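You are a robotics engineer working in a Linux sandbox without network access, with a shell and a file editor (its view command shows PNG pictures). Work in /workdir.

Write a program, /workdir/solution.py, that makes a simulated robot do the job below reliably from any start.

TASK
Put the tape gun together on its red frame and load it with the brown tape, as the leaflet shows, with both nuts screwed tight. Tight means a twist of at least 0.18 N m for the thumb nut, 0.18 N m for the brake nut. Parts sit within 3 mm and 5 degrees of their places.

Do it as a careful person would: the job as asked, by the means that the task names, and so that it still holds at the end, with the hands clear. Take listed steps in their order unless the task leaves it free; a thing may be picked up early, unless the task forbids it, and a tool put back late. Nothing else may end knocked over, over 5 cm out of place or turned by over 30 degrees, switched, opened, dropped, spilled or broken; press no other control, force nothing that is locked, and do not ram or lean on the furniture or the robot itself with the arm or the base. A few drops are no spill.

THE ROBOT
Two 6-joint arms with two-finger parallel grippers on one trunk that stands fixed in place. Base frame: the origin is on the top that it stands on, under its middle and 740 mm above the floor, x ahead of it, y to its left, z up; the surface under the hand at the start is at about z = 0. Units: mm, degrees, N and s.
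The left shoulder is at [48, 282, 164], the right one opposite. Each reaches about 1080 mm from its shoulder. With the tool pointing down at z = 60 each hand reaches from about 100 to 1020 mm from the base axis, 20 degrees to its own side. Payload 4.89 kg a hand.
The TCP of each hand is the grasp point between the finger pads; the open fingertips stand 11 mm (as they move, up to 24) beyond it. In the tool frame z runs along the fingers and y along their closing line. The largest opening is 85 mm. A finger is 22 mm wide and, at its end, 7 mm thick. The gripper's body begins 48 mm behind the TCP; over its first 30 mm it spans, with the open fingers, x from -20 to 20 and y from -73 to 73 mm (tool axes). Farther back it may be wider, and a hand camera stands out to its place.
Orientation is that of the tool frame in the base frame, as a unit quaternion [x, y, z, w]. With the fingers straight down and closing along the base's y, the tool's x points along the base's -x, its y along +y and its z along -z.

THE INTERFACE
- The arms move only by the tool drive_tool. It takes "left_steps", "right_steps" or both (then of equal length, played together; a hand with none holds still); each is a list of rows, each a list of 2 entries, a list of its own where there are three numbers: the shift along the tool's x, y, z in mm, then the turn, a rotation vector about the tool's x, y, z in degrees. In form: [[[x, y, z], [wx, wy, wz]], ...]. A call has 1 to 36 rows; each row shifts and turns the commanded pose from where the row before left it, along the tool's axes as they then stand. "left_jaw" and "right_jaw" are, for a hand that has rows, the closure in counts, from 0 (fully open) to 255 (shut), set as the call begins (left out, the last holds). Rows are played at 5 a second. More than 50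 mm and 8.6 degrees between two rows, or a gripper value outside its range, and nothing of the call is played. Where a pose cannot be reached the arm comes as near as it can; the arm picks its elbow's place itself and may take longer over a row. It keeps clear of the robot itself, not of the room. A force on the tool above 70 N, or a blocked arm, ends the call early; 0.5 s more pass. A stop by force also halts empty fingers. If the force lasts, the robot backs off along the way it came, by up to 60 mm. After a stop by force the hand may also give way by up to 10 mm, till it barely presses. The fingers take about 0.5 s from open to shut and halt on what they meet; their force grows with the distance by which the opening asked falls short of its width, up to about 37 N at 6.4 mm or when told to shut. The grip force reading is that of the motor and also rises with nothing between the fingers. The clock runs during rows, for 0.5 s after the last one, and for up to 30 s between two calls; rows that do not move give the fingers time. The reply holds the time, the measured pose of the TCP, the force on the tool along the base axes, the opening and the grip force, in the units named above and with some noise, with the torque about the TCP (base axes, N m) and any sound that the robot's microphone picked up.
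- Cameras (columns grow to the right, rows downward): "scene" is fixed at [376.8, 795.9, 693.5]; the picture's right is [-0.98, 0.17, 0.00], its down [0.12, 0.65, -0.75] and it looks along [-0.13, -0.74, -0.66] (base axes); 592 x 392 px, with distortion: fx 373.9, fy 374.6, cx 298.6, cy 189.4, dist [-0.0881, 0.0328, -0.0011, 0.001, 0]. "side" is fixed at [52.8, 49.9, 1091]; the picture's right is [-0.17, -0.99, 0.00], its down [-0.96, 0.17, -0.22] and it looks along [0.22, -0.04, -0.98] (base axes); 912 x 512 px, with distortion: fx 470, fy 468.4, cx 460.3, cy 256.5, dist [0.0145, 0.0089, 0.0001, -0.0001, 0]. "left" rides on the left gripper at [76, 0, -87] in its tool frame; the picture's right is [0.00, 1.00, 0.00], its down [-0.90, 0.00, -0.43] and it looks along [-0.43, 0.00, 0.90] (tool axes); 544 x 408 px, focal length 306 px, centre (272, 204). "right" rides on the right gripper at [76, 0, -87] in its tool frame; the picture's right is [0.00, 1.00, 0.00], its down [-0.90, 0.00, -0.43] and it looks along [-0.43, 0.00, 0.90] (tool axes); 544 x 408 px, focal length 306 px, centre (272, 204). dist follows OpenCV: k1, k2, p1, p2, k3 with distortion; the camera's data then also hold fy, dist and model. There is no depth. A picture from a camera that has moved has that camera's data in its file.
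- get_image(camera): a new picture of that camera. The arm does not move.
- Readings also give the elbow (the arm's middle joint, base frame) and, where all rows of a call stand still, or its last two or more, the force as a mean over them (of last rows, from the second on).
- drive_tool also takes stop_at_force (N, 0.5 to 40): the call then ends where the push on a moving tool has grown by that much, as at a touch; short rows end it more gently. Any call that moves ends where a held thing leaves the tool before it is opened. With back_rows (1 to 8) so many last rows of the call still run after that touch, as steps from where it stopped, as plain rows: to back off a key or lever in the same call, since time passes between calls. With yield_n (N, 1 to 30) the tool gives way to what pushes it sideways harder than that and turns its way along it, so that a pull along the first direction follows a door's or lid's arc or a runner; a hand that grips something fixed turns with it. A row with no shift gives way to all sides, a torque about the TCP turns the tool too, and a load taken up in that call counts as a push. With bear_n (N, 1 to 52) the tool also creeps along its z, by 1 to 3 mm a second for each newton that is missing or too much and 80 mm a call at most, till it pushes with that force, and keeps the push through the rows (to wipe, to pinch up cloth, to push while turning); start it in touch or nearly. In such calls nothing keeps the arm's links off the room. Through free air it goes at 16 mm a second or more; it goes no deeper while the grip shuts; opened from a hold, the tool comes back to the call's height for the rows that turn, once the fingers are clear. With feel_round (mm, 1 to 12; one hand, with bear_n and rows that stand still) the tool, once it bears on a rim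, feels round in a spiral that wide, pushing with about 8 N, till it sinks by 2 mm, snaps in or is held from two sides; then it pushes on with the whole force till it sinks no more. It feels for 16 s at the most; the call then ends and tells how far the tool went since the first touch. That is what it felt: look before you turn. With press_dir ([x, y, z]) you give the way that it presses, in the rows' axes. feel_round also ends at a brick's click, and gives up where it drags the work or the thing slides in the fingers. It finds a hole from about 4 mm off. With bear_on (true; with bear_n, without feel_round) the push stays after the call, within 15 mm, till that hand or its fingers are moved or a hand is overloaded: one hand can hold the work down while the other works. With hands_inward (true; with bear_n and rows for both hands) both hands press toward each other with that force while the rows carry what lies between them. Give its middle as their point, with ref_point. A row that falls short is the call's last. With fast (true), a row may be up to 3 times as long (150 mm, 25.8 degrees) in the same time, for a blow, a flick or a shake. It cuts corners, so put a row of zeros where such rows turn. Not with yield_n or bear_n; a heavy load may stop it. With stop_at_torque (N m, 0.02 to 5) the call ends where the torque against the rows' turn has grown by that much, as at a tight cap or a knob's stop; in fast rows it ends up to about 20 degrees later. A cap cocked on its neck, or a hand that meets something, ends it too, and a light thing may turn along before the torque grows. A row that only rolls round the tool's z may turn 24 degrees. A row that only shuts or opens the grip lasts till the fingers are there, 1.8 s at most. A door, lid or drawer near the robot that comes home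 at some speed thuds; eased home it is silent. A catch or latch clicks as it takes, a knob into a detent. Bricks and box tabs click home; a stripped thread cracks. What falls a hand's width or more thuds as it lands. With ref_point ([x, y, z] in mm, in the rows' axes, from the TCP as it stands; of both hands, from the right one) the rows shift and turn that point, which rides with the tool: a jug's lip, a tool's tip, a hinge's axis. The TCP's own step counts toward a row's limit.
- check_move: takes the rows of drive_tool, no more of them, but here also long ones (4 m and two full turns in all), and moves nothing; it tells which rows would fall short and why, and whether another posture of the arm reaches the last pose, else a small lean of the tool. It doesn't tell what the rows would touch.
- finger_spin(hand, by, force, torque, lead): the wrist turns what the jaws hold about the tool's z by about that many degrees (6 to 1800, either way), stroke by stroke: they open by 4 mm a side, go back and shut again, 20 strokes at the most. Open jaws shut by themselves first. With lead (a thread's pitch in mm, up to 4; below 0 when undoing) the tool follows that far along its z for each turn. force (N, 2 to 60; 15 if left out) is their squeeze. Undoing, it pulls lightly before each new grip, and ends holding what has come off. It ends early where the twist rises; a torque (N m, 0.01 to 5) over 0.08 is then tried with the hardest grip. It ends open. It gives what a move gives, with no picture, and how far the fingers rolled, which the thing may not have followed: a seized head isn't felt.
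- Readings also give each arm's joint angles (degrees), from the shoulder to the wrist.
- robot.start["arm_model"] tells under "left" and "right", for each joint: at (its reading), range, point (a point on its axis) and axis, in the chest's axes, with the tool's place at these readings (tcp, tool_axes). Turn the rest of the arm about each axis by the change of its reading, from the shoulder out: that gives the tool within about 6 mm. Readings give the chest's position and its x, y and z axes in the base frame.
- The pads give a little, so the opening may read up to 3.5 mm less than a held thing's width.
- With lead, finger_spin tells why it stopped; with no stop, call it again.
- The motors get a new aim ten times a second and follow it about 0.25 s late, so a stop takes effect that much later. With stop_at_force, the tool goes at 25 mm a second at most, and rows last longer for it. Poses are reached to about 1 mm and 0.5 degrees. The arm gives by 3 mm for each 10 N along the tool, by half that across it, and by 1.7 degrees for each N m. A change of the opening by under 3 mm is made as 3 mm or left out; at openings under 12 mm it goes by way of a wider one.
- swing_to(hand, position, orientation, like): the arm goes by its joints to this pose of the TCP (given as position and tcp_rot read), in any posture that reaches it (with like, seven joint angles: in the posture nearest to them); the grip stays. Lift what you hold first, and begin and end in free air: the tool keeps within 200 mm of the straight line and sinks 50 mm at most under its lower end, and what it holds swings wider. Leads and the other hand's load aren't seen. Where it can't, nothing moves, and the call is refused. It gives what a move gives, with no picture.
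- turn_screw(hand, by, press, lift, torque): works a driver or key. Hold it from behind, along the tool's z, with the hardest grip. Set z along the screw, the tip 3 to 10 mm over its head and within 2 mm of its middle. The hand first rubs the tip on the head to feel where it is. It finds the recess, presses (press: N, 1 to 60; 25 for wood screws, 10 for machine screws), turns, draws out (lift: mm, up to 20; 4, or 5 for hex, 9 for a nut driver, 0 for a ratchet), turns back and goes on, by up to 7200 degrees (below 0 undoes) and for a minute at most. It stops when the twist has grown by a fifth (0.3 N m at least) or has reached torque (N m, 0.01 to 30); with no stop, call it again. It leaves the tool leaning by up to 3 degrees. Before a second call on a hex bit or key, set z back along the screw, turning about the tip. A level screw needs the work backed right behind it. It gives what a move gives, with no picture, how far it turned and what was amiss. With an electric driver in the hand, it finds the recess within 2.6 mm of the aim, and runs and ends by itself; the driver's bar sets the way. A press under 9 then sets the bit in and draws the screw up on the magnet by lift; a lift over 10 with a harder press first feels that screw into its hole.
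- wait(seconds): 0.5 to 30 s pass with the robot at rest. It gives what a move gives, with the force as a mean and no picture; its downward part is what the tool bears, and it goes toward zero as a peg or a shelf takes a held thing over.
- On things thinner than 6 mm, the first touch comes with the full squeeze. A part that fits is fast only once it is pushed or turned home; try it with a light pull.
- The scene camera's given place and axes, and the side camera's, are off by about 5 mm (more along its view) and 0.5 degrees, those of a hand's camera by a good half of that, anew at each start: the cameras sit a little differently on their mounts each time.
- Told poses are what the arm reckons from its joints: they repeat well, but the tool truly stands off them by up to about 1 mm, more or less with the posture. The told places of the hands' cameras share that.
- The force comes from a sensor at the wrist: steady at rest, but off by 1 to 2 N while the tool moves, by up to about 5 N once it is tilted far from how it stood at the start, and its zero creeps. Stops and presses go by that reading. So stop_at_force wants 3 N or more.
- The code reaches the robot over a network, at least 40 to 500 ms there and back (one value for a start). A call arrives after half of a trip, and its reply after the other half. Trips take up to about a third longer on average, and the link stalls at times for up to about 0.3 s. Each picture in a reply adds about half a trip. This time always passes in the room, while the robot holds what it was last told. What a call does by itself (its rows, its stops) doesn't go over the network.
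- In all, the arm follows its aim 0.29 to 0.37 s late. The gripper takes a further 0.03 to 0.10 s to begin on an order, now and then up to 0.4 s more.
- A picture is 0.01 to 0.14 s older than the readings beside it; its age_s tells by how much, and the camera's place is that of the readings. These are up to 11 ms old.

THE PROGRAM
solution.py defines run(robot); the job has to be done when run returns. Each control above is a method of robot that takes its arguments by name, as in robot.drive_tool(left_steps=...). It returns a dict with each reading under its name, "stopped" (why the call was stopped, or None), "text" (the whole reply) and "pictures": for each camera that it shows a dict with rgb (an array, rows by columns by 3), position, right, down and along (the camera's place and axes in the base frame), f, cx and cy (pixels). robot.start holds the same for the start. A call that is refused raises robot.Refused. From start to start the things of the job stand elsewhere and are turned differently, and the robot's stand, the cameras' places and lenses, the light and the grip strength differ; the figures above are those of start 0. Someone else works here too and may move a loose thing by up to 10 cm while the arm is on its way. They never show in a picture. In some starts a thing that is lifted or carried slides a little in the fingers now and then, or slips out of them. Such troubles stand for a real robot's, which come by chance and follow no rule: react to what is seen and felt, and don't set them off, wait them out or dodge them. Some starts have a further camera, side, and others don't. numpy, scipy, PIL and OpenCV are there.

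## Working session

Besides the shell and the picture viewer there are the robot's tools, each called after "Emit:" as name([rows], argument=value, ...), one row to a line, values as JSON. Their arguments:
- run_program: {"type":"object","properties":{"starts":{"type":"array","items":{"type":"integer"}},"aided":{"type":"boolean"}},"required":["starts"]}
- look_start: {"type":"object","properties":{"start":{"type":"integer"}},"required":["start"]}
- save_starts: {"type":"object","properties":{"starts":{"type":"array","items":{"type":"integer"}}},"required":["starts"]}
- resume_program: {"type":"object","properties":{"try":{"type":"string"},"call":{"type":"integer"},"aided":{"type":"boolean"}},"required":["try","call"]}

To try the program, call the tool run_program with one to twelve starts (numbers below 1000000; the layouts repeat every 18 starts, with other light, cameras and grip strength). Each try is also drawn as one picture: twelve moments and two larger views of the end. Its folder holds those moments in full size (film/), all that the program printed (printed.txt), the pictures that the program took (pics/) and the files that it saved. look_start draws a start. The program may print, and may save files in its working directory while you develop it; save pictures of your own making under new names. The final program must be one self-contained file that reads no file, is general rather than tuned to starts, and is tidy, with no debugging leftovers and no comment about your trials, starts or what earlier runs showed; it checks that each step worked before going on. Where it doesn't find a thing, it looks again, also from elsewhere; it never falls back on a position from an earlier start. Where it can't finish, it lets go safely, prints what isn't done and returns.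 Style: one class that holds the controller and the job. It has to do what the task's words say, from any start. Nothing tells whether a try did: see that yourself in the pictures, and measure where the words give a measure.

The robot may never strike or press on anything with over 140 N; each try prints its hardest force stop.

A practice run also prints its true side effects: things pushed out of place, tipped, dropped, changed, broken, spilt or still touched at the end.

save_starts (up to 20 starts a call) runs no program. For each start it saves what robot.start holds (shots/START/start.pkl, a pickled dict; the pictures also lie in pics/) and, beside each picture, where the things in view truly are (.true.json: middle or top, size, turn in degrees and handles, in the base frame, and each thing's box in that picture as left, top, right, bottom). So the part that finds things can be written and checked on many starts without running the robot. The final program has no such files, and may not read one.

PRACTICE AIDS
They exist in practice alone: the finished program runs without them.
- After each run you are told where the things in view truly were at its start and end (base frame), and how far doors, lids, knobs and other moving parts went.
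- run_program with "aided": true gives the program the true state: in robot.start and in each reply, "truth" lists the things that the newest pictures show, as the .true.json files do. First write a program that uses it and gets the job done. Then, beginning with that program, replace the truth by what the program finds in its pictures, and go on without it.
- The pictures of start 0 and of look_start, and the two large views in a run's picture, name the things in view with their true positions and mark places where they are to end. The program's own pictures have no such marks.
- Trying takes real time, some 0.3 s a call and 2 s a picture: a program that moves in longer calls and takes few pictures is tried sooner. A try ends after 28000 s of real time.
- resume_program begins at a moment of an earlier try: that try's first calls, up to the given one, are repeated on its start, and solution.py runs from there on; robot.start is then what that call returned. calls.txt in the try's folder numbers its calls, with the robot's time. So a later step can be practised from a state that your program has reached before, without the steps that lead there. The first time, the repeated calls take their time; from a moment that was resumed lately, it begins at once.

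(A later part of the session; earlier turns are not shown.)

Emit:
run_program(starts=[18,19,20,21,22,23,24,25,26], aided=true)

```text
start 18: the program ran to its end; ended at 32 s after 22 calls; force stops 0; side effects: none; picture: runs/009_start18/film.png
truly, at the start (base frame, mm): wiper flap middle [187.0, 236.0, 26.0], turned -56.0 degrees; pressure roller middle [285.0, 187.0, 26.0], turned 101.0 degrees; pistol grip middle [438.0, 417.0, 22.0], turned -104.0 degrees; cheek bar middle [416.0, 241.0, 14.0], turned -71.0 degrees; tape hub middle [207.0, 96.0, 26.0], turned -15.0 degrees; parcel tape middle [340.0, -230.0, 24.0], turned 1.0 degrees; brake disc middle [228.0, -349.0, 5.0], turned -93.0 degrees; thumb nut middle [225.0, -199.0, 8.0], turned -59.0 degrees; brake nut middle [323.0, -376.0, 8.0], turned 48.0 degrees; leaflet middle [578.0, 8.0, 133.0], turned -89.0 degrees; rib rest middle [416.0, 241.0, 6.0], turned 19.0 degrees; tape gun frame middle [381.0, 2.0, 52.0], turned -90.0 degrees
truly, at the end (base frame, mm): wiper flap middle [187.0, 236.0, 26.0], turned -56.0 degrees; pressure roller middle [285.0, 187.0, 26.0], turned 101.0 degrees; pistol grip middle [438.0, 417.0, 22.0], turned -104.0 degrees; cheek bar middle [416.0, 241.0, 14.0], turned -71.0 degrees; tape hub middle [207.0, 96.0, 26.0], turned -15.0 degrees; parcel tape middle [340.0, -230.0, 24.0], turned 1.0 degrees; brake disc middle [228.0, -349.0, 5.0], turned -93.0 degrees; thumb nut middle [225.0, -199.0, 8.0], turned -59.0 degrees; brake nut middle [323.0, -376.0, 8.0], turned 48.0 degrees; rib rest middle [416.0, 241.0, 6.0], turned 19.0 degrees
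go       right [389.9, -286.4, 449.5] err [-0.1 -0.4 -0.5] [ 0.   -0.11  0.  ] F [0.7, 0.4, 0.1] T [-0.05, 0.11, -0.01] w 85.3 0.0 t 2.3 None
       ["right joints allow a turn about the tool's z of: [170.0, -170.0]"]
go       left [389.7, 285.7, 450.3] err [-0.3 -0.3  0.3] [ 0.   -0.11 -0.11] F [-0.1, 0.3, -0.2] T [-0.04, -0.02, -0.02] w 85.3 0.1 t 4.8 None
       ["left joints allow a turn about the tool's z of: [170.0, -170.0]"]
go       left [389.7, 269.7, 450.2] err [-0.3 -0.3  0.2] [ 0.11  0.   -0.11] F [-0.4, 0.3, 0.3] T [-0.06, -0.07, -0.02] w 85.3 0.1 t 6.2 None
       ["left joints allow a turn about the tool's z of: [170.0, -170.0]"]
go       left [429.5, 269.5, 450.0] err [-0.5 -0.5  0. ] [-0.14 -0.04 -0.09] F [-1.2, -0.8, -0.1] T [0.05, -0.14, -0.01] w 85.3 0.0 t 9.8 None
       ["left joints allow a turn about the tool's z of: [170.0, -170.0]"]
go       left [399.4, 59.7, 450.2] err [-0.6 -0.3  0.2] [ 0.21 -0.18 -0.14] F [0.2, -0.6, -0.3] T [0.09, 0.03, -0.02] w 85.3 0.0 t 14.0 None
       ["left joints allow a turn about the tool's z of: [200.0, -140.0]"]
go       left [389.6, 286.0, 449.9] err [-0.4  0.  -0.1] [0. 0. 0.] F [0.1, -0.3, 0.1] T [0.05, -0.01, 0.0] w 85.3 0.0 t 18.4 None
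       ["left joints allow a turn about the tool's z of: [170.0, -170.0]"]
go       right [390.0, -270.2, 449.5] err [ 0.  -0.2 -0.5] [0. 0. 0.] F [-0.4, -0.1, 0.4] T [0.01, -0.04, 0.0] w 85.3 0.1 t 19.8 None
       ["right joints allow a turn about the tool's z of: [170.0, -170.0]"]
go       right [429.6, -269.8, 449.5] err [-0.4  0.2 -0.5] [-0.11  0.07  0.02] F [0.3, 0.4, -0.9] T [-0.06, 0.06, 0.05] w 85.3 0.0 t 23.4 None
       ["right joints allow a turn about the tool's z of: [170.0, -170.0]"]
go       right [399.6, -59.6, 449.4] err [-0.4  0.4 -0.6] [-0.24  0.06 -0.08] F [0.4, 0.1, -0.6] T [-0.01, 0.07, 0.02] w 85.3 0.0 t 27.6 None
       ["right joints allow a turn about the tool's z of: [140.0, -200.0]"]
go       right [389.7, -285.8, 449.6] err [-0.3  0.2 -0.4] [ 0.11  0.   -0.11] F [0.4, 0.5, -0.7] T [-0.05, 0.07, 0.0] w 85.3 0.1 t 32.0 None
       ["right joints allow a turn about the tool's z of: [170.0, -170.0]"]

start 19: the program ran to its end; ended at 29 s after 22 calls; force stops 0; side effects: none; picture: runs/009_start19/film.png
truly, at the start (base frame, mm): wiper flap middle [115.0, -16.0, 26.0], turned -61.0 degrees; pressure roller middle [280.0, 169.0, 26.0], turned 158.0 degrees; pistol grip middle [371.0, 304.0, 22.0], turned -145.0 degrees; cheek bar middle [360.0, 126.0, 14.0], turned -98.0 degrees; tape hub middle [199.0, -130.0, 26.0], turned 108.0 degrees; parcel tape middle [495.0, -507.0, 24.0], turned 41.0 degrees; brake disc middle [68.0, -177.0, 5.0], turned 121.0 degrees; thumb nut middle [299.0, 80.0, 8.0], turned 174.0 degrees; brake nut middle [368.0, -322.0, 8.0], turned 45.0 degrees; leaflet middle [630.0, -58.0, 133.0], turned -88.0 degrees; rib rest middle [360.0, 126.0, 6.0], turned -8.0 degrees; tape gun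 frame middle [431.0, -98.0, 52.0], turned -90.0 degrees
truly, at the end (base frame, mm): wiper flap middle [115.0, -16.0, 26.0], turned -61.0 degrees; pressure roller middle [280.0, 169.0, 26.0], turned 158.0 degrees; pistol grip middle [371.0, 304.0, 22.0], turned -145.0 degrees; cheek bar middle [360.0, 126.0, 14.0], turned -98.0 degrees; tape hub middle [199.0, -130.0, 26.0], turned 108.0 degrees; parcel tape middle [495.0, -507.0, 24.0], turned 41.0 degrees; brake disc middle [68.0, -177.0, 5.0], turned 121.0 degrees; thumb nut middle [299.0, 80.0, 8.0], turned 174.0 degrees; brake nut middle [368.0, -322.0, 8.0], turned 45.0 degrees
go       right [389.5, -286.1, 450.0] err [-0.5 -0.1  0. ] [0. 0. 0.] F [-0.4, 0.3, -0.1] T [-0.04, -0.05, 0.01] w 85.2 0.0 t 2.6 None
       ["right joints allow a turn about the tool's z of: [170.0, -170.0]"]
go       left [389.7, 285.4, 450.2] err [-0.3 -0.6  0.2] [-0.   -0.11  0.11] F [0.0, -0.5, -0.5] T [0.08, -0.01, 0.0] w 85.2 0.0 t 5.4 None
       ["left joints allow a turn about the tool's z of: [170.0, -170.0]"]
go       left [390.0, 269.7, 450.0] err [ 0.  -0.3  0. ] [ 0.11 -0.11  0.11] F [-0.2, 0.5, -0.2] T [-0.05, -0.02, 0.0] w 85.2 0.1 t 6.6 None
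       ["left joints allow a turn about the tool's z of: [170.0, -170.0]"]
go       left [430.4, 269.4, 449.9] err [ 0.4 -0.6 -0.1] [-0.    0.07 -0.  ] F [-0.4, 0.3, 0.1] T [-0.05, -0.04, 0.02] w 85.2 0.0 t 9.7 None
       ["left joints allow a turn about the tool's z of: [170.0, -170.0]"]
go       left [400.4, 59.1, 449.9] err [ 0.4 -0.9 -0.1] [-0.13  0.17 -0.1 ] F [0.2, 0.2, -0.3] T [-0.02, 0.06, 0.01] w 85.2 0.1 t 13.3 None
       ["left joints allow a turn about the tool's z of: [200.0, -140.0]"]
go       left [389.9, 285.4, 449.3] err [-0.1 -0.6 -0.7] [ 0.11 -0.11 -0.11] F [-0.1, -0.2, -0.4] T [0.05, 0.0, -0.01] w 85.2 0.1 t 17.2 None
       ["left joints allow a turn about the tool's z of: [170.0, -170.0]"]
go       right [390.1, -270.3, 449.8] err [ 0.1 -0.3 -0.2] [0. 0. 0.] F [0.1, 0.7, 0.1] T [-0.09, 0.0, 0.0] w 85.2 0.0 t 18.4 None
       ["right joints allow a turn about the tool's z of: [170.0, -170.0]"]
go       right [430.3, -270.1, 450.1] err [ 0.3 -0.1  0.1] [0.14 0.07 0.09] F [0.6, 1.1, -1.9] T [-0.16, 0.24, 0.09] w 85.2 0.1 t 21.5 None
       ["right joints allow a turn about the tool's z of: [170.0, -170.0]"]
go       right [399.9, -59.9, 449.7] err [-0.1  0.1 -0.3] [0.13 0.17 0.1 ] F [0.7, 1.0, -0.6] T [-0.14, 0.14, 0.05] w 85.2 0.1 t 25.2 None
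       ["right joints allow a turn about the tool's z of: [140.0, -200.0]"]
go       right [389.8, -285.8, 449.9] err [-0.2  0.2 -0.1] [-0.11  0.23 -0.11] F [0.0, 0.3, 0.1] T [-0.04, 0.01, 0.0] w 85.2 0.0 t 29.1 None
       ["right joints allow a turn about the tool's z of: [170.0, -170.0]"]

start 20: the program ran to its end; ended at 30 s after 22 calls; force stops 0; side effects: none; picture: runs/009_start20/film.png
truly, at the start (base frame, mm): wiper flap middle [380.0, 291.0, 26.0], turned 178.0 degrees; pressure roller middle [319.0, 448.0, 26.0], turned -126.0 degrees; pistol grip middle [241.0, 338.0, 22.0], turned -171.0 degrees; cheek bar middle [437.0, 250.0, 14.0], turned -86.0 degrees; tape hub middle [175.0, -301.0, 26.0], turned 58.0 degrees; parcel tape middle [355.0, -161.0, 24.0], turned 131.0 degrees; brake disc middle [281.0, 40.0, 5.0], turned -99.0 degrees; thumb nut middle [257.0, 219.0, 8.0], turned 67.0 degrees; brake nut middle [204.0, 44.0, 8.0], turned 173.0 degrees; leaflet middle [629.0, 82.0, 133.0], turned -87.0 degrees; tape gun frame middle [431.0, 52.0, 52.0], turned -90.0 degrees; rib rest middle [437.0, 250.0, 6.0], turned 4.0 degrees
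truly, at the end (base frame, mm): wiper flap middle [380.0, 291.0, 26.0], turned 178.0 degrees; pressure roller middle [319.0, 448.0, 26.0], turned -126.0 degrees; pistol grip middle [241.0, 338.0, 22.0], turned -171.0 degrees; cheek bar middle [437.0, 250.0, 14.0], turned -86.0 degrees; tape hub middle [175.0, -301.0, 26.0], turned 58.0 degrees; parcel tape middle [355.0, -161.0, 24.0], turned 131.0 degrees; brake disc middle [281.0, 40.0, 5.0], turned -99.0 degrees; thumb nut middle [257.0, 219.0, 8.0], turned 67.0 degrees; brake nut middle [204.0, 44.0, 8.0], turned 173.0 degrees; rib rest middle [437.0, 250.0, 6.0], turned 4.0 degrees
go       right [389.7, -286.3, 450.5] err [-0.3 -0.3  0.5] [0. 0. 0.] F [0.5, 0.4, 0.1] T [-0.05, 0.08, 0.0] w 85.2 0.0 t 3.0 None
       ["right joints allow a turn about the tool's z of: [170.0, -170.0]"]
go       left [390.0, 285.8, 450.1] err [ 0.  -0.2  0.1] [ 0.   -0.11  0.  ] F [0.2, -0.4, 0.0] T [0.05, 0.02, 0.0] w 85.2 0.1 t 4.8 None
       ["left joints allow a turn about the tool's z of: [170.0, -170.0]"]
go       left [389.5, 270.4, 450.2] err [-0.5  0.4  0.2] [-0.  0. -0.] F [0.5, -0.2, 0.5] T [0.05, 0.05, 0.0] w 85.2 0.0 t 6.0 None
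       ["left joints allow a turn about the tool's z of: [170.0, -170.0]"]
go       left [430.1, 270.1, 450.3] err [0.1 0.1 0.3] [-0.25 -0.04 -0.06] F [0.4, -2.3, 0.1] T [0.28, 0.07, -0.16] w 85.2 0.1 t 9.4 None
       ["left joints allow a turn about the tool's z of: [170.0, -170.0]"]
go       left [399.7, 59.9, 450.3] err [-0.3 -0.1  0.3] [-0.13  0.17 -0.1 ] F [-0.2, -0.9, -0.5] T [0.13, 0.01, -0.02] w 85.2 0.0 t 13.2 None
       ["left joints allow a turn about the tool's z of: [200.0, -140.0]"]
go       left [389.7, 286.0, 450.0] err [-0.3  0.   0. ] [ 0.11 -0.11  0.11] F [0.0, -0.7, 0.1] T [0.11, -0.01, 0.0] w 85.2 0.0 t 17.4 None
       ["left joints allow a turn about the tool's z of: [170.0, -170.0]"]
go       right [389.9, -270.0, 450.2] err [-0.1  0.   0.2] [0. 0. 0.] F [0.9, -0.4, 1.5] T [0.06, 0.13, 0.01] w 85.2 0.2 t 18.6 None
       ["right joints allow a turn about the tool's z of: [170.0, -170.0]"]
go       right [429.9, -269.8, 449.9] err [-0.1  0.2 -0.1] [0.   0.07 0.  ] F [0.5, 0.9, 0.9] T [-0.13, 0.03, 0.06] w 85.2 0.0 t 22.0 None
       ["right joints allow a turn about the tool's z of: [170.0, -170.0]"]
go       right [400.2, -60.0, 449.9] err [ 0.2  0.  -0.1] [-0.03  0.06 -0.23] F [0.4, 0.4, 0.7] T [-0.08, 0.02, 0.04] w 85.2 0.1 t 25.9 None
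       ["right joints allow a turn about the tool's z of: [140.0, -200.0]"]
go       right [390.0, -285.9, 450.2] err [0.  0.1 0.2] [0.   0.11 0.  ] F [0.8, 0.3, 0.7] T [-0.04, 0.11, 0.0] w 85.2 0.2 t 30.0 None
       ["right joints allow a turn about the tool's z of: [170.0, -170.0]"]

start 21: the program ran to its end; ended at 31 s after 22 calls; force stops 0; side effects: none; picture: runs/009_start21/film.png
truly, at the start (base frame, mm): wiper flap middle [302.0, 194.0, 26.0], turned -23.0 degrees; pressure roller middle [299.0, -77.0, 26.0], turned -105.0 degrees; pistol grip middle [431.0, 321.0, 22.0], turned 115.0 degrees; cheek bar middle [397.0, 157.0, 14.0], turned -104.0 degrees; tape hub middle [158.0, 7.0, 26.0], turned 124.0 degrees; parcel tape middle [566.0, -418.0, 24.0], turned 156.0 degrees; brake disc middle [108.0, -266.0, 5.0], turned -142.0 degrees; thumb nut middle [476.0, 111.0, 8.0], turned 54.0 degrees; brake nut middle [455.0, -306.0, 8.0], turned 123.0 degrees; leaflet middle [632.0, 2.0, 133.0], turned -90.0 degrees; rib rest middle [397.0, 157.0, 6.0], turned -14.0 degrees; tape gun frame middle [431.0, -48.0, 52.0], turned -90.0 degrees
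truly, at the end (base frame, mm): wiper flap middle [302.0, 194.0, 26.0], turned -23.0 degrees; pressure roller middle [299.0, -77.0, 26.0], turned -105.0 degrees; pistol grip middle [431.0, 321.0, 22.0], turned 115.0 degrees; cheek bar middle [397.0, 157.0, 14.0], turned -104.0 degrees; tape hub middle [158.0, 7.0, 26.0], turned 124.0 degrees; parcel tape middle [566.0, -418.0, 24.0], turned 156.0 degrees; brake disc middle [108.0, -266.0, 5.0], turned -142.0 degrees; thumb nut middle [476.0, 111.0, 8.0], turned 54.0 degrees; brake nut middle [455.0, -306.0, 8.0], turned 123.0 degrees
go       right [389.7, -285.9, 450.2] err [-0.3  0.1  0.2] [ 0.   -0.11  0.  ] F [0.7, 0.5, -0.6] T [-0.08, 0.11, -0.01] w 85.1 0.0 t 1.9 None
       ["right joints allow a turn about the tool's z of: [170.0, -170.0]"]
go       left [390.6, 286.1, 449.8] err [ 0.6  0.1 -0.2] [-0.11 -0.11 -0.  ] F [0.0, -0.3, -0.2] T [0.05, -0.01, 0.0] w 85.1 0.1 t 4.3 None
       ["left joints allow a turn about the tool's z of: [170.0, -170.0]"]
go       left [389.6, 270.0, 449.7] err [-0.4  0.  -0.3] [-0.  0. -0.] F [-0.1, 0.0, 0.4] T [0.01, 0.0, 0.01] w 85.1 0.1 t 5.7 None
       ["left joints allow a turn about the tool's z of: [170.0, -170.0]"]
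go       left [430.1, 269.8, 449.9] err [ 0.1 -0.2 -0.1] [-0.02 -0.18 -0.11] F [-0.3, -0.2, 1.1] T [0.02, -0.11, 0.01] w 85.1 0.1 t 9.1 None
       ["left joints allow a turn about the tool's z of: [170.0, -170.0]"]
go       left [400.0, 59.9, 449.7] err [ 0.  -0.1 -0.3] [ 0.08 -0.05 -0.24] F [-0.3, -0.1, 0.3] T [0.02, -0.03, 0.03] w 85.1 0.1 t 13.2 None
       ["left joints allow a turn about the tool's z of: [200.0, -140.0]"]
go       left [390.0, 285.7, 449.5] err [ 0.  -0.3 -0.5] [0.11 0.   0.  ] F [0.8, -0.9, 0.2] T [0.13, 0.1, 0.0] w 85.1 0.0 t 17.4 None
       ["left joints allow a turn about the tool's z of: [170.0, -170.0]"]
go       right [390.4, -270.1, 449.8] err [ 0.4 -0.1 -0.2] [0. 0. 0.] F [0.8, -0.5, 0.3] T [0.07, 0.11, 0.01] w 85.1 0.0 t 18.7 None
       ["right joints allow a turn about the tool's z of: [170.0, -170.0]"]
go       right [430.5, -270.0, 449.7] err [ 0.5  0.  -0.3] [-0.   -0.04  0.  ] F [0.4, 0.0, 0.8] T [0.0, 0.03, 0.02] w 85.1 0.0 t 22.2 None
       ["right joints allow a turn about the tool's z of: [170.0, -170.0]"]
go       right [400.0, -60.1, 450.1] err [ 0.  -0.1  0.1] [ 0.04 -0.07  0.34] F [0.3, -0.2, 0.6] T [0.02, 0.02, 0.01] w 85.1 0.1 t 26.2 None
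       ["right joints allow a turn about the tool's z of: [140.0, -200.0]"]
go       right [390.1, -285.7, 449.9] err [ 0.1  0.3 -0.1] [ 0.   -0.11  0.  ] F [1.0, 1.2, 0.3] T [-0.17, 0.16, 0.0] w 85.1 0.0 t 30.5 None
       ["right joints allow a turn about the tool's z of: [170.0, -170.0]"]

start 22: the program ran to its end; ended at 28 s after 22 calls; force stops 0; side effects: none; picture: runs/009_start22/film.png
truly, at the start (base frame, mm): wiper flap middle [220.0, 87.0, 26.0], turned 58.0 degrees; pressure roller middle [227.0, -157.0, 26.0], turned 28.0 degrees; pistol grip middle [437.0, 362.0, 22.0], turned -67.0 degrees; cheek bar middle [396.0, 114.0, 14.0], turned -62.0 degrees; tape hub middle [187.0, -52.0, 26.0], turned 107.0 degrees; parcel tape middle [383.0, -404.0, 24.0], turned -136.0 degrees; brake disc middle [270.0, -366.0, 5.0], turned 164.0 degrees; thumb nut middle [161.0, 202.0, 8.0], turned -19.0 degrees; brake nut middle [233.0, -438.0, 8.0], turned -1.0 degrees; leaflet middle [576.0, -45.0, 133.0], turned -90.0 degrees; rib rest middle [396.0, 114.0, 6.0], turned 28.0 degrees; tape gun frame middle [381.0, -98.0, 52.0], turned -90.0 degrees
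truly, at the end (base frame, mm): wiper flap middle [220.0, 87.0, 26.0], turned 58.0 degrees; pressure roller middle [227.0, -157.0, 26.0], turned 28.0 degrees; pistol grip middle [437.0, 362.0, 22.0], turned -67.0 degrees; cheek bar middle [396.0, 114.0, 14.0], turned -62.0 degrees; tape hub middle [187.0, -52.0, 26.0], turned 107.0 degrees; parcel tape middle [383.0, -404.0, 24.0], turned -136.0 degrees; brake disc middle [270.0, -366.0, 5.0], turned 164.0 degrees; thumb nut middle [161.0, 202.0, 8.0], turned -19.0 degrees; brake nut middle [233.0, -438.0, 8.0], turned -1.0 degrees
go       right [389.4, -286.4, 449.9] err [-0.6 -0.4 -0.1] [ 0.   -0.11  0.  ] F [0.5, -0.1, 0.1] T [0.02, 0.07, 0.0] w 85.2 0.1 t 2.5 None
       ["right joints allow a turn about the tool's z of: [170.0, -170.0]"]
go       left [390.3, 286.0, 450.8] err [0.3 0.  0.8] [-0.11 -0.11  0.11] F [1.2, -0.5, -0.3] T [0.07, 0.19, -0.02] w 85.2 0.2 t 5.5 None
       ["left joints allow a turn about the tool's z of: [170.0, -170.0]"]
go       left [390.2, 269.7, 450.7] err [ 0.2 -0.3  0.7] [-0.   -0.11  0.11] F [0.4, 0.2, 0.0] T [-0.03, 0.06, -0.01] w 85.2 0.1 t 6.6 None
       ["left joints allow a turn about the tool's z of: [170.0, -170.0]"]
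go       left [430.3, 269.9, 449.9] err [ 0.3 -0.1 -0.1] [-0.25  0.07 -0.06] F [1.8, -1.1, 0.2] T [0.14, 0.22, -0.17] w 85.2 0.0 t 9.5 None
       ["left joints allow a turn about the tool's z of: [170.0, -170.0]"]
go       left [400.1, 59.6, 450.2] err [ 0.1 -0.4  0.2] [0.03 0.06 0.23] F [1.1, -0.3, 0.1] T [0.05, 0.15, -0.07] w 85.2 0.1 t 12.9 None
       ["left joints allow a turn about the tool's z of: [200.0, -140.0]"]
go       left [389.9, 286.0, 450.6] err [-0.1  0.   0.6] [0.11 0.23 0.  ] F [0.7, -0.2, -0.5] T [0.04, 0.09, -0.01] w 85.2 0.1 t 16.6 None
       ["left joints allow a turn about the tool's z of: [170.0, -170.0]"]
go       right [389.8, -270.4, 449.9] err [-0.2 -0.4 -0.1] [0. 0. 0.] F [-0.2, -0.5, -0.3] T [0.06, -0.02, 0.0] w 85.2 0.0 t 17.7 None
       ["right joints allow a turn about the tool's z of: [170.0, -170.0]"]
go       right [429.5, -270.6, 449.8] err [-0.5 -0.6 -0.2] [-0.   -0.04  0.  ] F [0.3, 0.2, -0.8] T [-0.07, 0.09, 0.03] w 85.2 0.1 t 20.6 None
       ["right joints allow a turn about the tool's z of: [170.0, -170.0]"]
go       right [399.3, -60.2, 449.8] err [-0.7 -0.2 -0.2] [ 0.11 -0.18 -0.01] F [0.3, -0.1, -0.6] T [0.0, 0.06, 0.01] w 85.2 0.1 t 24.1 None
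       ["right joints allow a turn about the tool's z of: [140.0, -200.0]"]
go       right [389.9, -286.4, 449.7] err [-0.1 -0.4 -0.3] [-0.11 -0.11 -0.11] F [0.3, 0.3, -0.1] T [-0.05, 0.06, 0.02] w 85.2 0.0 t 27.8 None
       ["right joints allow a turn about the tool's z of: [170.0, -170.0]"]

start 23: the program ran to its end; ended at 31 s after 22 calls; force stops 0; side effects: none; picture: runs/009_start23/film.png
truly, at the start (base frame, mm): wiper flap middle [252.0, 137.0, 26.0], turned -101.0 degrees; pressure roller middle [170.0, 132.0, 26.0], turned 19.0 degrees; pistol grip middle [344.0, 314.0, 22.0], turned -76.0 degrees; cheek bar middle [330.0, 189.0, 14.0], turned -92.0 degrees; tape hub middle [229.0, -40.0, 26.0], turned -162.0 degrees; parcel tape middle [265.0, -300.0, 24.0], turned -22.0 degrees; brake disc middle [460.0, -227.0, 5.0], turned 34.0 degrees; thumb nut middle [158.0, 325.0, 8.0], turned 70.0 degrees; brake nut middle [371.0, -199.0, 8.0], turned 82.0 degrees; leaflet middle [634.0, 77.0, 133.0], turned -92.0 degrees; tape gun frame middle [431.0, -48.0, 52.0], turned -90.0 degrees
truly, at the end (base frame, mm): wiper flap middle [252.0, 137.0, 26.0], turned -101.0 degrees; pressure roller middle [170.0, 132.0, 26.0], turned 19.0 degrees; pistol grip middle [344.0, 314.0, 22.0], turned -76.0 degrees; cheek bar middle [330.0, 189.0, 14.0], turned -92.0 degrees; tape hub middle [229.0, -40.0, 26.0], turned -162.0 degrees; parcel tape middle [265.0, -300.0, 24.0], turned -22.0 degrees; brake disc middle [460.0, -227.0, 5.0], turned 34.0 degrees; thumb nut middle [158.0, 325.0, 8.0], turned 70.0 degrees; brake nut middle [371.0, -199.0, 8.0], turned 82.0 degrees
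go       right [389.9, -285.2, 449.6] err [-0.1  0.8 -0.4] [ 0.   -0.11  0.  ] F [0.5, 0.1, 0.2] T [-0.02, 0.06, -0.01] w 85.3 0.0 t 2.4 None
       ["right joints allow a turn about the tool's z of: [170.0, -170.0]"]
go       left [389.6, 286.0, 450.3] err [-0.4  0.   0.3] [ 0.   -0.11 -0.11] F [-0.3, -0.2, -0.2] T [0.05, -0.02, 0.0] w 85.3 0.1 t 5.1 None
       ["left joints allow a turn about the tool's z of: [170.0, -170.0]"]
go       left [389.6, 269.9, 450.0] err [-0.4 -0.1  0. ] [ 0.    0.   -0.11] F [-0.4, 0.3, -0.1] T [-0.03, -0.02, 0.0] w 85.3 0.0 t 6.3 None
       ["left joints allow a turn about the tool's z of: [170.0, -170.0]"]
go       left [430.0, 269.9, 449.8] err [ 0.  -0.1 -0.2] [-0.14 -0.04 -0.09] F [-0.5, 0.1, -0.2] T [-0.07, -0.04, 0.0] w 85.3 0.0 t 9.7 None
       ["left joints allow a turn about the tool's z of: [170.0, -170.0]"]
go       left [399.7, 59.8, 449.6] err [-0.3 -0.2 -0.4] [-0.13 -0.18 -0.1 ] F [-0.4, 0.5, -0.1] T [-0.09, -0.04, 0.02] w 85.3 0.1 t 13.7 None
       ["left joints allow a turn about the tool's z of: [200.0, -140.0]"]
go       left [389.3, 285.7, 449.5] err [-0.7 -0.3 -0.5] [ 0.11 -0.11  0.11] F [-0.4, 0.0, 0.3] T [0.01, -0.06, 0.04] w 85.3 0.1 t 17.8 None
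       ["left joints allow a turn about the tool's z of: [170.0, -170.0]"]
go       right [389.7, -270.3, 449.2] err [-0.3 -0.3 -0.8] [0. 0. 0.] F [0.3, -0.7, 0.1] T [0.08, 0.03, -0.01] w 85.3 0.1 t 19.1 None
       ["right joints allow a turn about the tool's z of: [170.0, -170.0]"]
go       right [429.4, -270.4, 449.5] err [-0.6 -0.4 -0.5] [-0.11  0.07  0.02] F [-0.4, -0.2, 1.7] T [-0.01, -0.15, -0.01] w 85.3 0.1 t 22.4 None
       ["right joints allow a turn about the tool's z of: [170.0, -170.0]"]
go       right [399.6, -59.6, 449.7] err [-0.4  0.4 -0.3] [-0.24 -0.18 -0.08] F [0.6, -0.4, 0.9] T [0.02, 0.06, -0.02] w 85.3 0.2 t 26.4 None
       ["right joints allow a turn about the tool's z of: [140.0, -200.0]"]
go       right [389.9, -285.6, 449.8] err [-0.1  0.4 -0.2] [ 0.23 -0.23  0.23] F [-0.2, 0.6, 0.4] T [-0.09, 0.0, 0.0] w 85.3 0.1 t 30.6 None
       ["right joints allow a turn about the tool's z of: [170.0, -170.0]"]

start 24: the program ran to its end; ended at 30 s after 22 calls; force stops 0; side effects: none; picture: runs/009_start24/film.png
truly, at the start (base frame, mm): wiper flap middle [175.0, 126.0, 26.0], turned -173.0 degrees; pressure roller middle [183.0, 40.0, 26.0], turned -18.0 degrees; pistol grip middle [82.0, 230.0, 22.0], turned 161.0 degrees; cheek bar middle [310.0, 139.0, 14.0], turned -99.0 degrees; tape hub middle [55.0, -292.0, 26.0], turned -53.0 degrees; parcel tape middle [397.0, -359.0, 24.0], turned 17.0 degrees; brake disc middle [334.0, -240.0, 5.0], turned -95.0 degrees; thumb nut middle [189.0, -249.0, 8.0], turned 6.0 degrees; leaflet middle [478.0, -31.0, 133.0], turned -89.0 degrees; tape gun frame middle [281.0, -98.0, 52.0], turned -90.0 degrees; rib rest middle [310.0, 139.0, 6.0], turned -9.0 degrees
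truly, at the end (base frame, mm): wiper flap middle [175.0, 126.0, 26.0], turned -173.0 degrees; pressure roller middle [183.0, 40.0, 26.0], turned -18.0 degrees; pistol grip middle [82.0, 230.0, 22.0], turned 161.0 degrees; cheek bar middle [310.0, 139.0, 14.0], turned -99.0 degrees; tape hub middle [55.0, -292.0, 26.0], turned -53.0 degrees; parcel tape middle [397.0, -359.0, 24.0], turned 17.0 degrees; brake disc middle [334.0, -240.0, 5.0], turned -95.0 degrees; thumb nut middle [189.0, -249.0, 8.0], turned 6.0 degrees; brake nut middle [171.0, -349.0, 8.0], turned 115.0 degrees
go       right [389.6, -286.1, 450.3] err [-0.4 -0.1  0.3] [-0.11 -0.11  0.11] F [-0.1, -0.1, -0.5] T [0.02, -0.03, -0.02] w 85.1 0.1 t 2.6 None
       ["right joints allow a turn about the tool's z of: [170.0, -170.0]", 'head pan, tilt: [-8.8, 67.6]']
go       left [389.4, 286.2, 449.7] err [-0.6  0.2 -0.3] [-0.11 -0.11 -0.  ] F [0.3, -0.5, -0.4] T [0.06, 0.07, -0.02] w 85.1 0.1 t 6.4 None
       ["left joints allow a turn about the tool's z of: [170.0, -170.0]", 'head pan, tilt: [-8.8, 67.6]']
go       left [390.0, 269.9, 449.8] err [ 0.  -0.1 -0.2] [-0.11  0.   -0.  ] F [-0.3, 0.5, 0.0] T [-0.05, -0.01, -0.01] w 85.1 0.2 t 7.5 None
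       ["left joints allow a turn about the tool's z of: [170.0, -170.0]", 'head pan, tilt: [-8.8, 67.6]']
go       left [429.9, 270.1, 449.5] err [-0.1  0.1 -0.5] [-0.14 -0.04 -0.09] F [-1.0, -0.2, -0.6] T [0.03, -0.08, -0.04] w 85.1 0.1 t 10.6 None
       ["left joints allow a turn about the tool's z of: [170.0, -170.0]", 'head pan, tilt: [-8.8, 67.6]']
go       left [399.7, 59.7, 449.9] err [-0.3 -0.3 -0.1] [ 0.08  0.06 -0.24] F [-0.3, 0.7, -0.3] T [-0.1, 0.02, 0.02] w 85.1 0.1 t 14.3 None
       ["left joints allow a turn about the tool's z of: [200.0, -140.0]", 'head pan, tilt: [-8.8, 67.6]']
go       left [389.8, 285.3, 449.1] err [-0.2 -0.7 -0.9] [ 0.11  0.11 -0.11] F [-0.2, -0.5, 0.4] T [0.07, -0.03, 0.0] w 85.1 0.2 t 18.2 None
       ["left joints allow a turn about the tool's z of: [170.0, -170.0]", 'head pan, tilt: [-8.8, 67.6]']
go       right [390.0, -270.4, 450.3] err [ 0.  -0.4  0.3] [-0.11  0.    0.11] F [-0.3, 0.1, -0.7] T [-0.01, -0.07, 0.0] w 85.1 0.1 t 19.4 None
       ["right joints allow a turn about the tool's z of: [170.0, -170.0]", 'head pan, tilt: [-8.8, 67.6]']
go       right [430.0, -270.4, 449.9] err [ 0.  -0.4 -0.1] [-0.06  0.07  0.25] F [-1.1, 0.3, 0.4] T [-0.01, -0.11, 0.03] w 85.1 0.1 t 22.4 None
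       ["right joints allow a turn about the tool's z of: [170.0, -170.0]", 'head pan, tilt: [-8.8, 67.6]']
go       right [399.9, -60.2, 449.9] err [-0.1 -0.2 -0.1] [-0.21  0.06  0.14] F [-0.4, -0.2, -0.1] T [0.04, -0.03, -0.02] w 85.1 0.2 t 26.1 None
       ["right joints allow a turn about the tool's z of: [140.0, -200.0]", 'head pan, tilt: [-8.8, 67.6]']
go       right [389.8, -286.2, 449.8] err [-0.2 -0.2 -0.2] [0. 0. 0.] F [0.3, 0.3, -0.5] T [-0.04, 0.04, 0.0] w 85.1 0.1 t 29.9 None
       ["right joints allow a turn about the tool's z of: [170.0, -170.0]", 'head pan, tilt: [-8.8, 67.6]']

start 25: the program ran to its end; ended at 36 s after 22 calls; force stops 0; side effects: none; picture: runs/009_start25/film.png
truly, at the start (base frame, mm): wiper flap middle [211.0, 69.0, 26.0], turned -138.0 degrees; pressure roller middle [316.0, 470.0, 26.0], turned 79.0 degrees; pistol grip middle [255.0, 302.0, 22.0], turned 30.0 degrees; cheek bar middle [415.0, 263.0, 14.0], turned -69.0 degrees; tape hub middle [159.0, -154.0, 26.0], turned 144.0 degrees; parcel tape middle [419.0, -218.0, 24.0], turned 65.0 degrees; brake disc middle [249.0, -353.0, 5.0], turned 137.0 degrees; thumb nut middle [343.0, 173.0, 8.0], turned -44.0 degrees; brake nut middle [260.0, -64.0, 8.0], turned 176.0 degrees; leaflet middle [634.0, 77.0, 133.0], turned -91.0 degrees; tape gun frame middle [431.0, 2.0, 52.0], turned -90.0 degrees; rib rest middle [415.0, 263.0, 6.0], turned 21.0 degrees
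truly, at the end (base frame, mm): wiper flap middle [211.0, 69.0, 26.0], turned -138.0 degrees; pressure roller middle [316.0, 470.0, 26.0], turned 79.0 degrees; pistol grip middle [255.0, 302.0, 22.0], turned 30.0 degrees; cheek bar middle [415.0, 263.0, 14.0], turned -69.0 degrees; tape hub middle [159.0, -154.0, 26.0], turned 144.0 degrees; parcel tape middle [419.0, -218.0, 24.0], turned 65.0 degrees; brake disc middle [249.0, -353.0, 5.0], turned 137.0 degrees; thumb nut middle [343.0, 173.0, 8.0], turned -44.0 degrees; brake nut middle [260.0, -64.0, 8.0], turned 176.0 degrees; rib rest middle [415.0, 263.0, 6.0], turned 21.0 degrees
go       right [389.7, -285.8, 450.1] err [-0.3  0.2  0.1] [ 0.   -0.11  0.  ] F [0.3, -0.3, 0.3] T [0.03, 0.04, -0.01] w 85.2 0.0 t 2.7 None
       ["right joints allow a turn about the tool's z of: [170.0, -170.0]"]
go       left [390.1, 285.9, 450.2] err [ 0.1 -0.1  0.2] [-0.   -0.11  0.11] F [0.3, 0.1, -0.6] T [-0.02, 0.03, -0.01] w 85.2 0.0 t 5.8 None
       ["left joints allow a turn about the tool's z of: [170.0, -170.0]"]
go       left [390.3, 270.3, 449.9] err [ 0.3  0.3 -0.1] [-0.    0.    0.11] F [-0.2, 0.6, -1.0] T [-0.09, -0.02, 0.0] w 85.2 0.0 t 7.2 None
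       ["left joints allow a turn about the tool's z of: [170.0, -170.0]"]
go       left [429.8, 270.4, 450.0] err [-0.2  0.4  0. ] [-0.11 -0.18  0.02] F [-0.8, 0.0, -0.6] T [0.01, -0.08, 0.01] w 85.2 0.1 t 11.3 None
       ["left joints allow a turn about the tool's z of: [170.0, -170.0]"]
go       left [399.6, 59.7, 450.5] err [-0.4 -0.3  0.5] [ 0.01 -0.18  0.11] F [0.0, 0.5, -1.0] T [-0.06, 0.03, 0.03] w 85.2 0.0 t 16.1 None
       ["left joints allow a turn about the tool's z of: [200.0, -140.0]"]
go       left [390.2, 286.0, 449.9] err [ 0.2  0.  -0.1] [ 0.11 -0.11 -0.11] F [0.2, -0.7, -0.3] T [0.09, 0.01, 0.0] w 85.2 0.1 t 21.0 None
       ["left joints allow a turn about the tool's z of: [170.0, -170.0]"]
go       right [390.2, -269.7, 449.9] err [ 0.2  0.3 -0.1] [0. 0. 0.] F [-0.2, 0.0, 0.7] T [0.0, -0.05, 0.0] w 85.2 0.0 t 22.4 None
       ["right joints allow a turn about the tool's z of: [170.0, -170.0]"]
go       right [430.4, -270.1, 450.1] err [ 0.4 -0.1  0.1] [-0.14  0.07 -0.09] F [-0.1, 0.2, 0.2] T [-0.06, -0.05, 0.03] w 85.2 0.2 t 26.4 None
       ["right joints allow a turn about the tool's z of: [170.0, -170.0]"]
go       right [400.4, -59.6, 450.0] err [0.4 0.4 0. ] [0.   0.06 0.  ] F [0.7, -0.2, 0.4] T [0.01, 0.05, 0.0] w 85.2 0.1 t 31.2 None
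       ["right joints allow a turn about the tool's z of: [140.0, -200.0]"]
go       right [390.2, -285.6, 450.2] err [0.2 0.4 0.2] [ 0.    0.34 -0.11] F [0.7, 0.1, 0.0] T [-0.03, 0.1, 0.0] w 85.2 0.1 t 36.2 None
       ["right joints allow a turn about the tool's z of: [170.0, -170.0]"]

start 26: the program ran to its end; ended at 27 s after 22 calls; force stops 0; side effects: none; picture: runs/009_start26/film.png
truly, at the start (base frame, mm): wiper flap middle [326.0, 127.0, 26.0], turned -175.0 degrees; pressure roller middle [86.0, 27.0, 26.0], turned -78.0 degrees; pistol grip middle [395.0, 328.0, 22.0], turned 37.0 degrees; cheek bar middle [460.0, 131.0, 14.0], turned -66.0 degrees; tape hub middle [234.0, -272.0, 26.0], turned 24.0 degrees; parcel tape middle [460.0, -459.0, 24.0], turned -66.0 degrees; brake disc middle [191.0, -62.0, 5.0], turned -73.0 degrees; thumb nut middle [319.0, 48.0, 8.0], turned -173.0 degrees; brake nut middle [331.0, -307.0, 8.0], turned 124.0 degrees; rib rest middle [460.0, 131.0, 6.0], turned 24.0 degrees; leaflet middle [630.0, -63.0, 133.0], turned -90.0 degrees; tape gun frame middle [431.0, -98.0, 52.0], turned -90.0 degrees
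truly, at the end (base frame, mm): wiper flap middle [326.0, 127.0, 26.0], turned -175.0 degrees; pressure roller middle [86.0, 27.0, 26.0], turned -78.0 degrees; pistol grip middle [395.0, 328.0, 22.0], turned 37.0 degrees; cheek bar middle [460.0, 131.0, 14.0], turned -66.0 degrees; tape hub middle [234.0, -272.0, 26.0], turned 24.0 degrees; parcel tape middle [460.0, -459.0, 24.0], turned -66.0 degrees; brake disc middle [191.0, -62.0, 5.0], turned -73.0 degrees; thumb nut middle [319.0, 48.0, 8.0], turned -173.0 degrees; brake nut middle [331.0, -307.0, 8.0], turned 124.0 degrees
go       right [390.0, -285.7, 450.2] err [0.  0.3 0.2] [ 0.   -0.11  0.  ] F [-0.4, -0.4, 0.1] T [0.07, -0.06, -0.01] w 85.0 0.0 t 2.5 None
       ["right joints allow a turn about the tool's z of: [170.0, -170.0]"]
go       left [389.8, 285.9, 449.8] err [-0.2 -0.1 -0.2] [ 0.   -0.11  0.  ] F [-0.1, -0.6, -0.1] T [0.11, -0.03, -0.01] w 85.0 0.1 t 5.1 None
       ["left joints allow a turn about the tool's z of: [170.0, -170.0]"]
go       left [389.6, 269.9, 449.9] err [-0.4 -0.1 -0.1] [-0.  0. -0.] F [0.1, -0.3, -0.6] T [0.07, 0.01, 0.01] w 85.0 0.1 t 6.2 None
       ["left joints allow a turn about the tool's z of: [170.0, -170.0]"]
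go       left [430.0, 269.9, 450.1] err [ 0.  -0.1  0.1] [-0.14 -0.04 -0.09] F [-0.3, -0.7, 0.9] T [0.09, -0.05, -0.07] w 85.0 0.0 t 9.1 None
       ["left joints allow a turn about the tool's z of: [170.0, -170.0]"]
go       left [399.2, 59.3, 449.9] err [-0.8 -0.7 -0.1] [ 0.2   0.06 -0.26] F [-0.4, -0.1, 0.2] T [0.07, -0.04, -0.03] w 85.0 0.0 t 12.5 None
       ["left joints allow a turn about the tool's z of: [200.0, -140.0]"]
go       left [389.7, 285.5, 449.8] err [-0.3 -0.5 -0.2] [0.11 0.   0.  ] F [0.3, -0.3, 0.0] T [0.07, 0.05, -0.01] w 85.0 0.1 t 16.2 None
       ["left joints allow a turn about the tool's z of: [170.0, -170.0]"]
go       right [389.8, -269.8, 450.0] err [-0.2  0.2  0. ] [0. 0. 0.] F [0.0, -0.2, 0.3] T [0.02, -0.02, -0.02] w 85.0 0.0 t 17.3 None
       ["right joints allow a turn about the tool's z of: [170.0, -170.0]"]
go       right [429.9, -269.8, 449.6] err [-0.1  0.2 -0.4] [ 0.22  0.07 -0.05] F [0.7, 0.6, -1.5] T [-0.11, 0.21, 0.03] w 85.0 0.1 t 20.2 None
       ["right joints allow a turn about the tool's z of: [170.0, -170.0]"]
go       right [400.0, -59.5, 449.9] err [ 0.   0.5 -0.1] [-0.2   0.29  0.26] F [1.1, -0.1, -0.8] T [0.01, 0.18, -0.02] w 85.0 0.1 t 23.6 None
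       ["right joints allow a turn about the tool's z of: [140.0, -200.0]"]
go       right [389.9, -286.1, 450.2] err [-0.1 -0.1  0.2] [-0.    0.23  0.11] F [-0.3, 0.3, 0.1] T [-0.03, -0.03, 0.0] w 85.0 0.0 t 27.3 None
       ["right joints allow a turn about the tool's z of: [170.0, -170.0]"]
```

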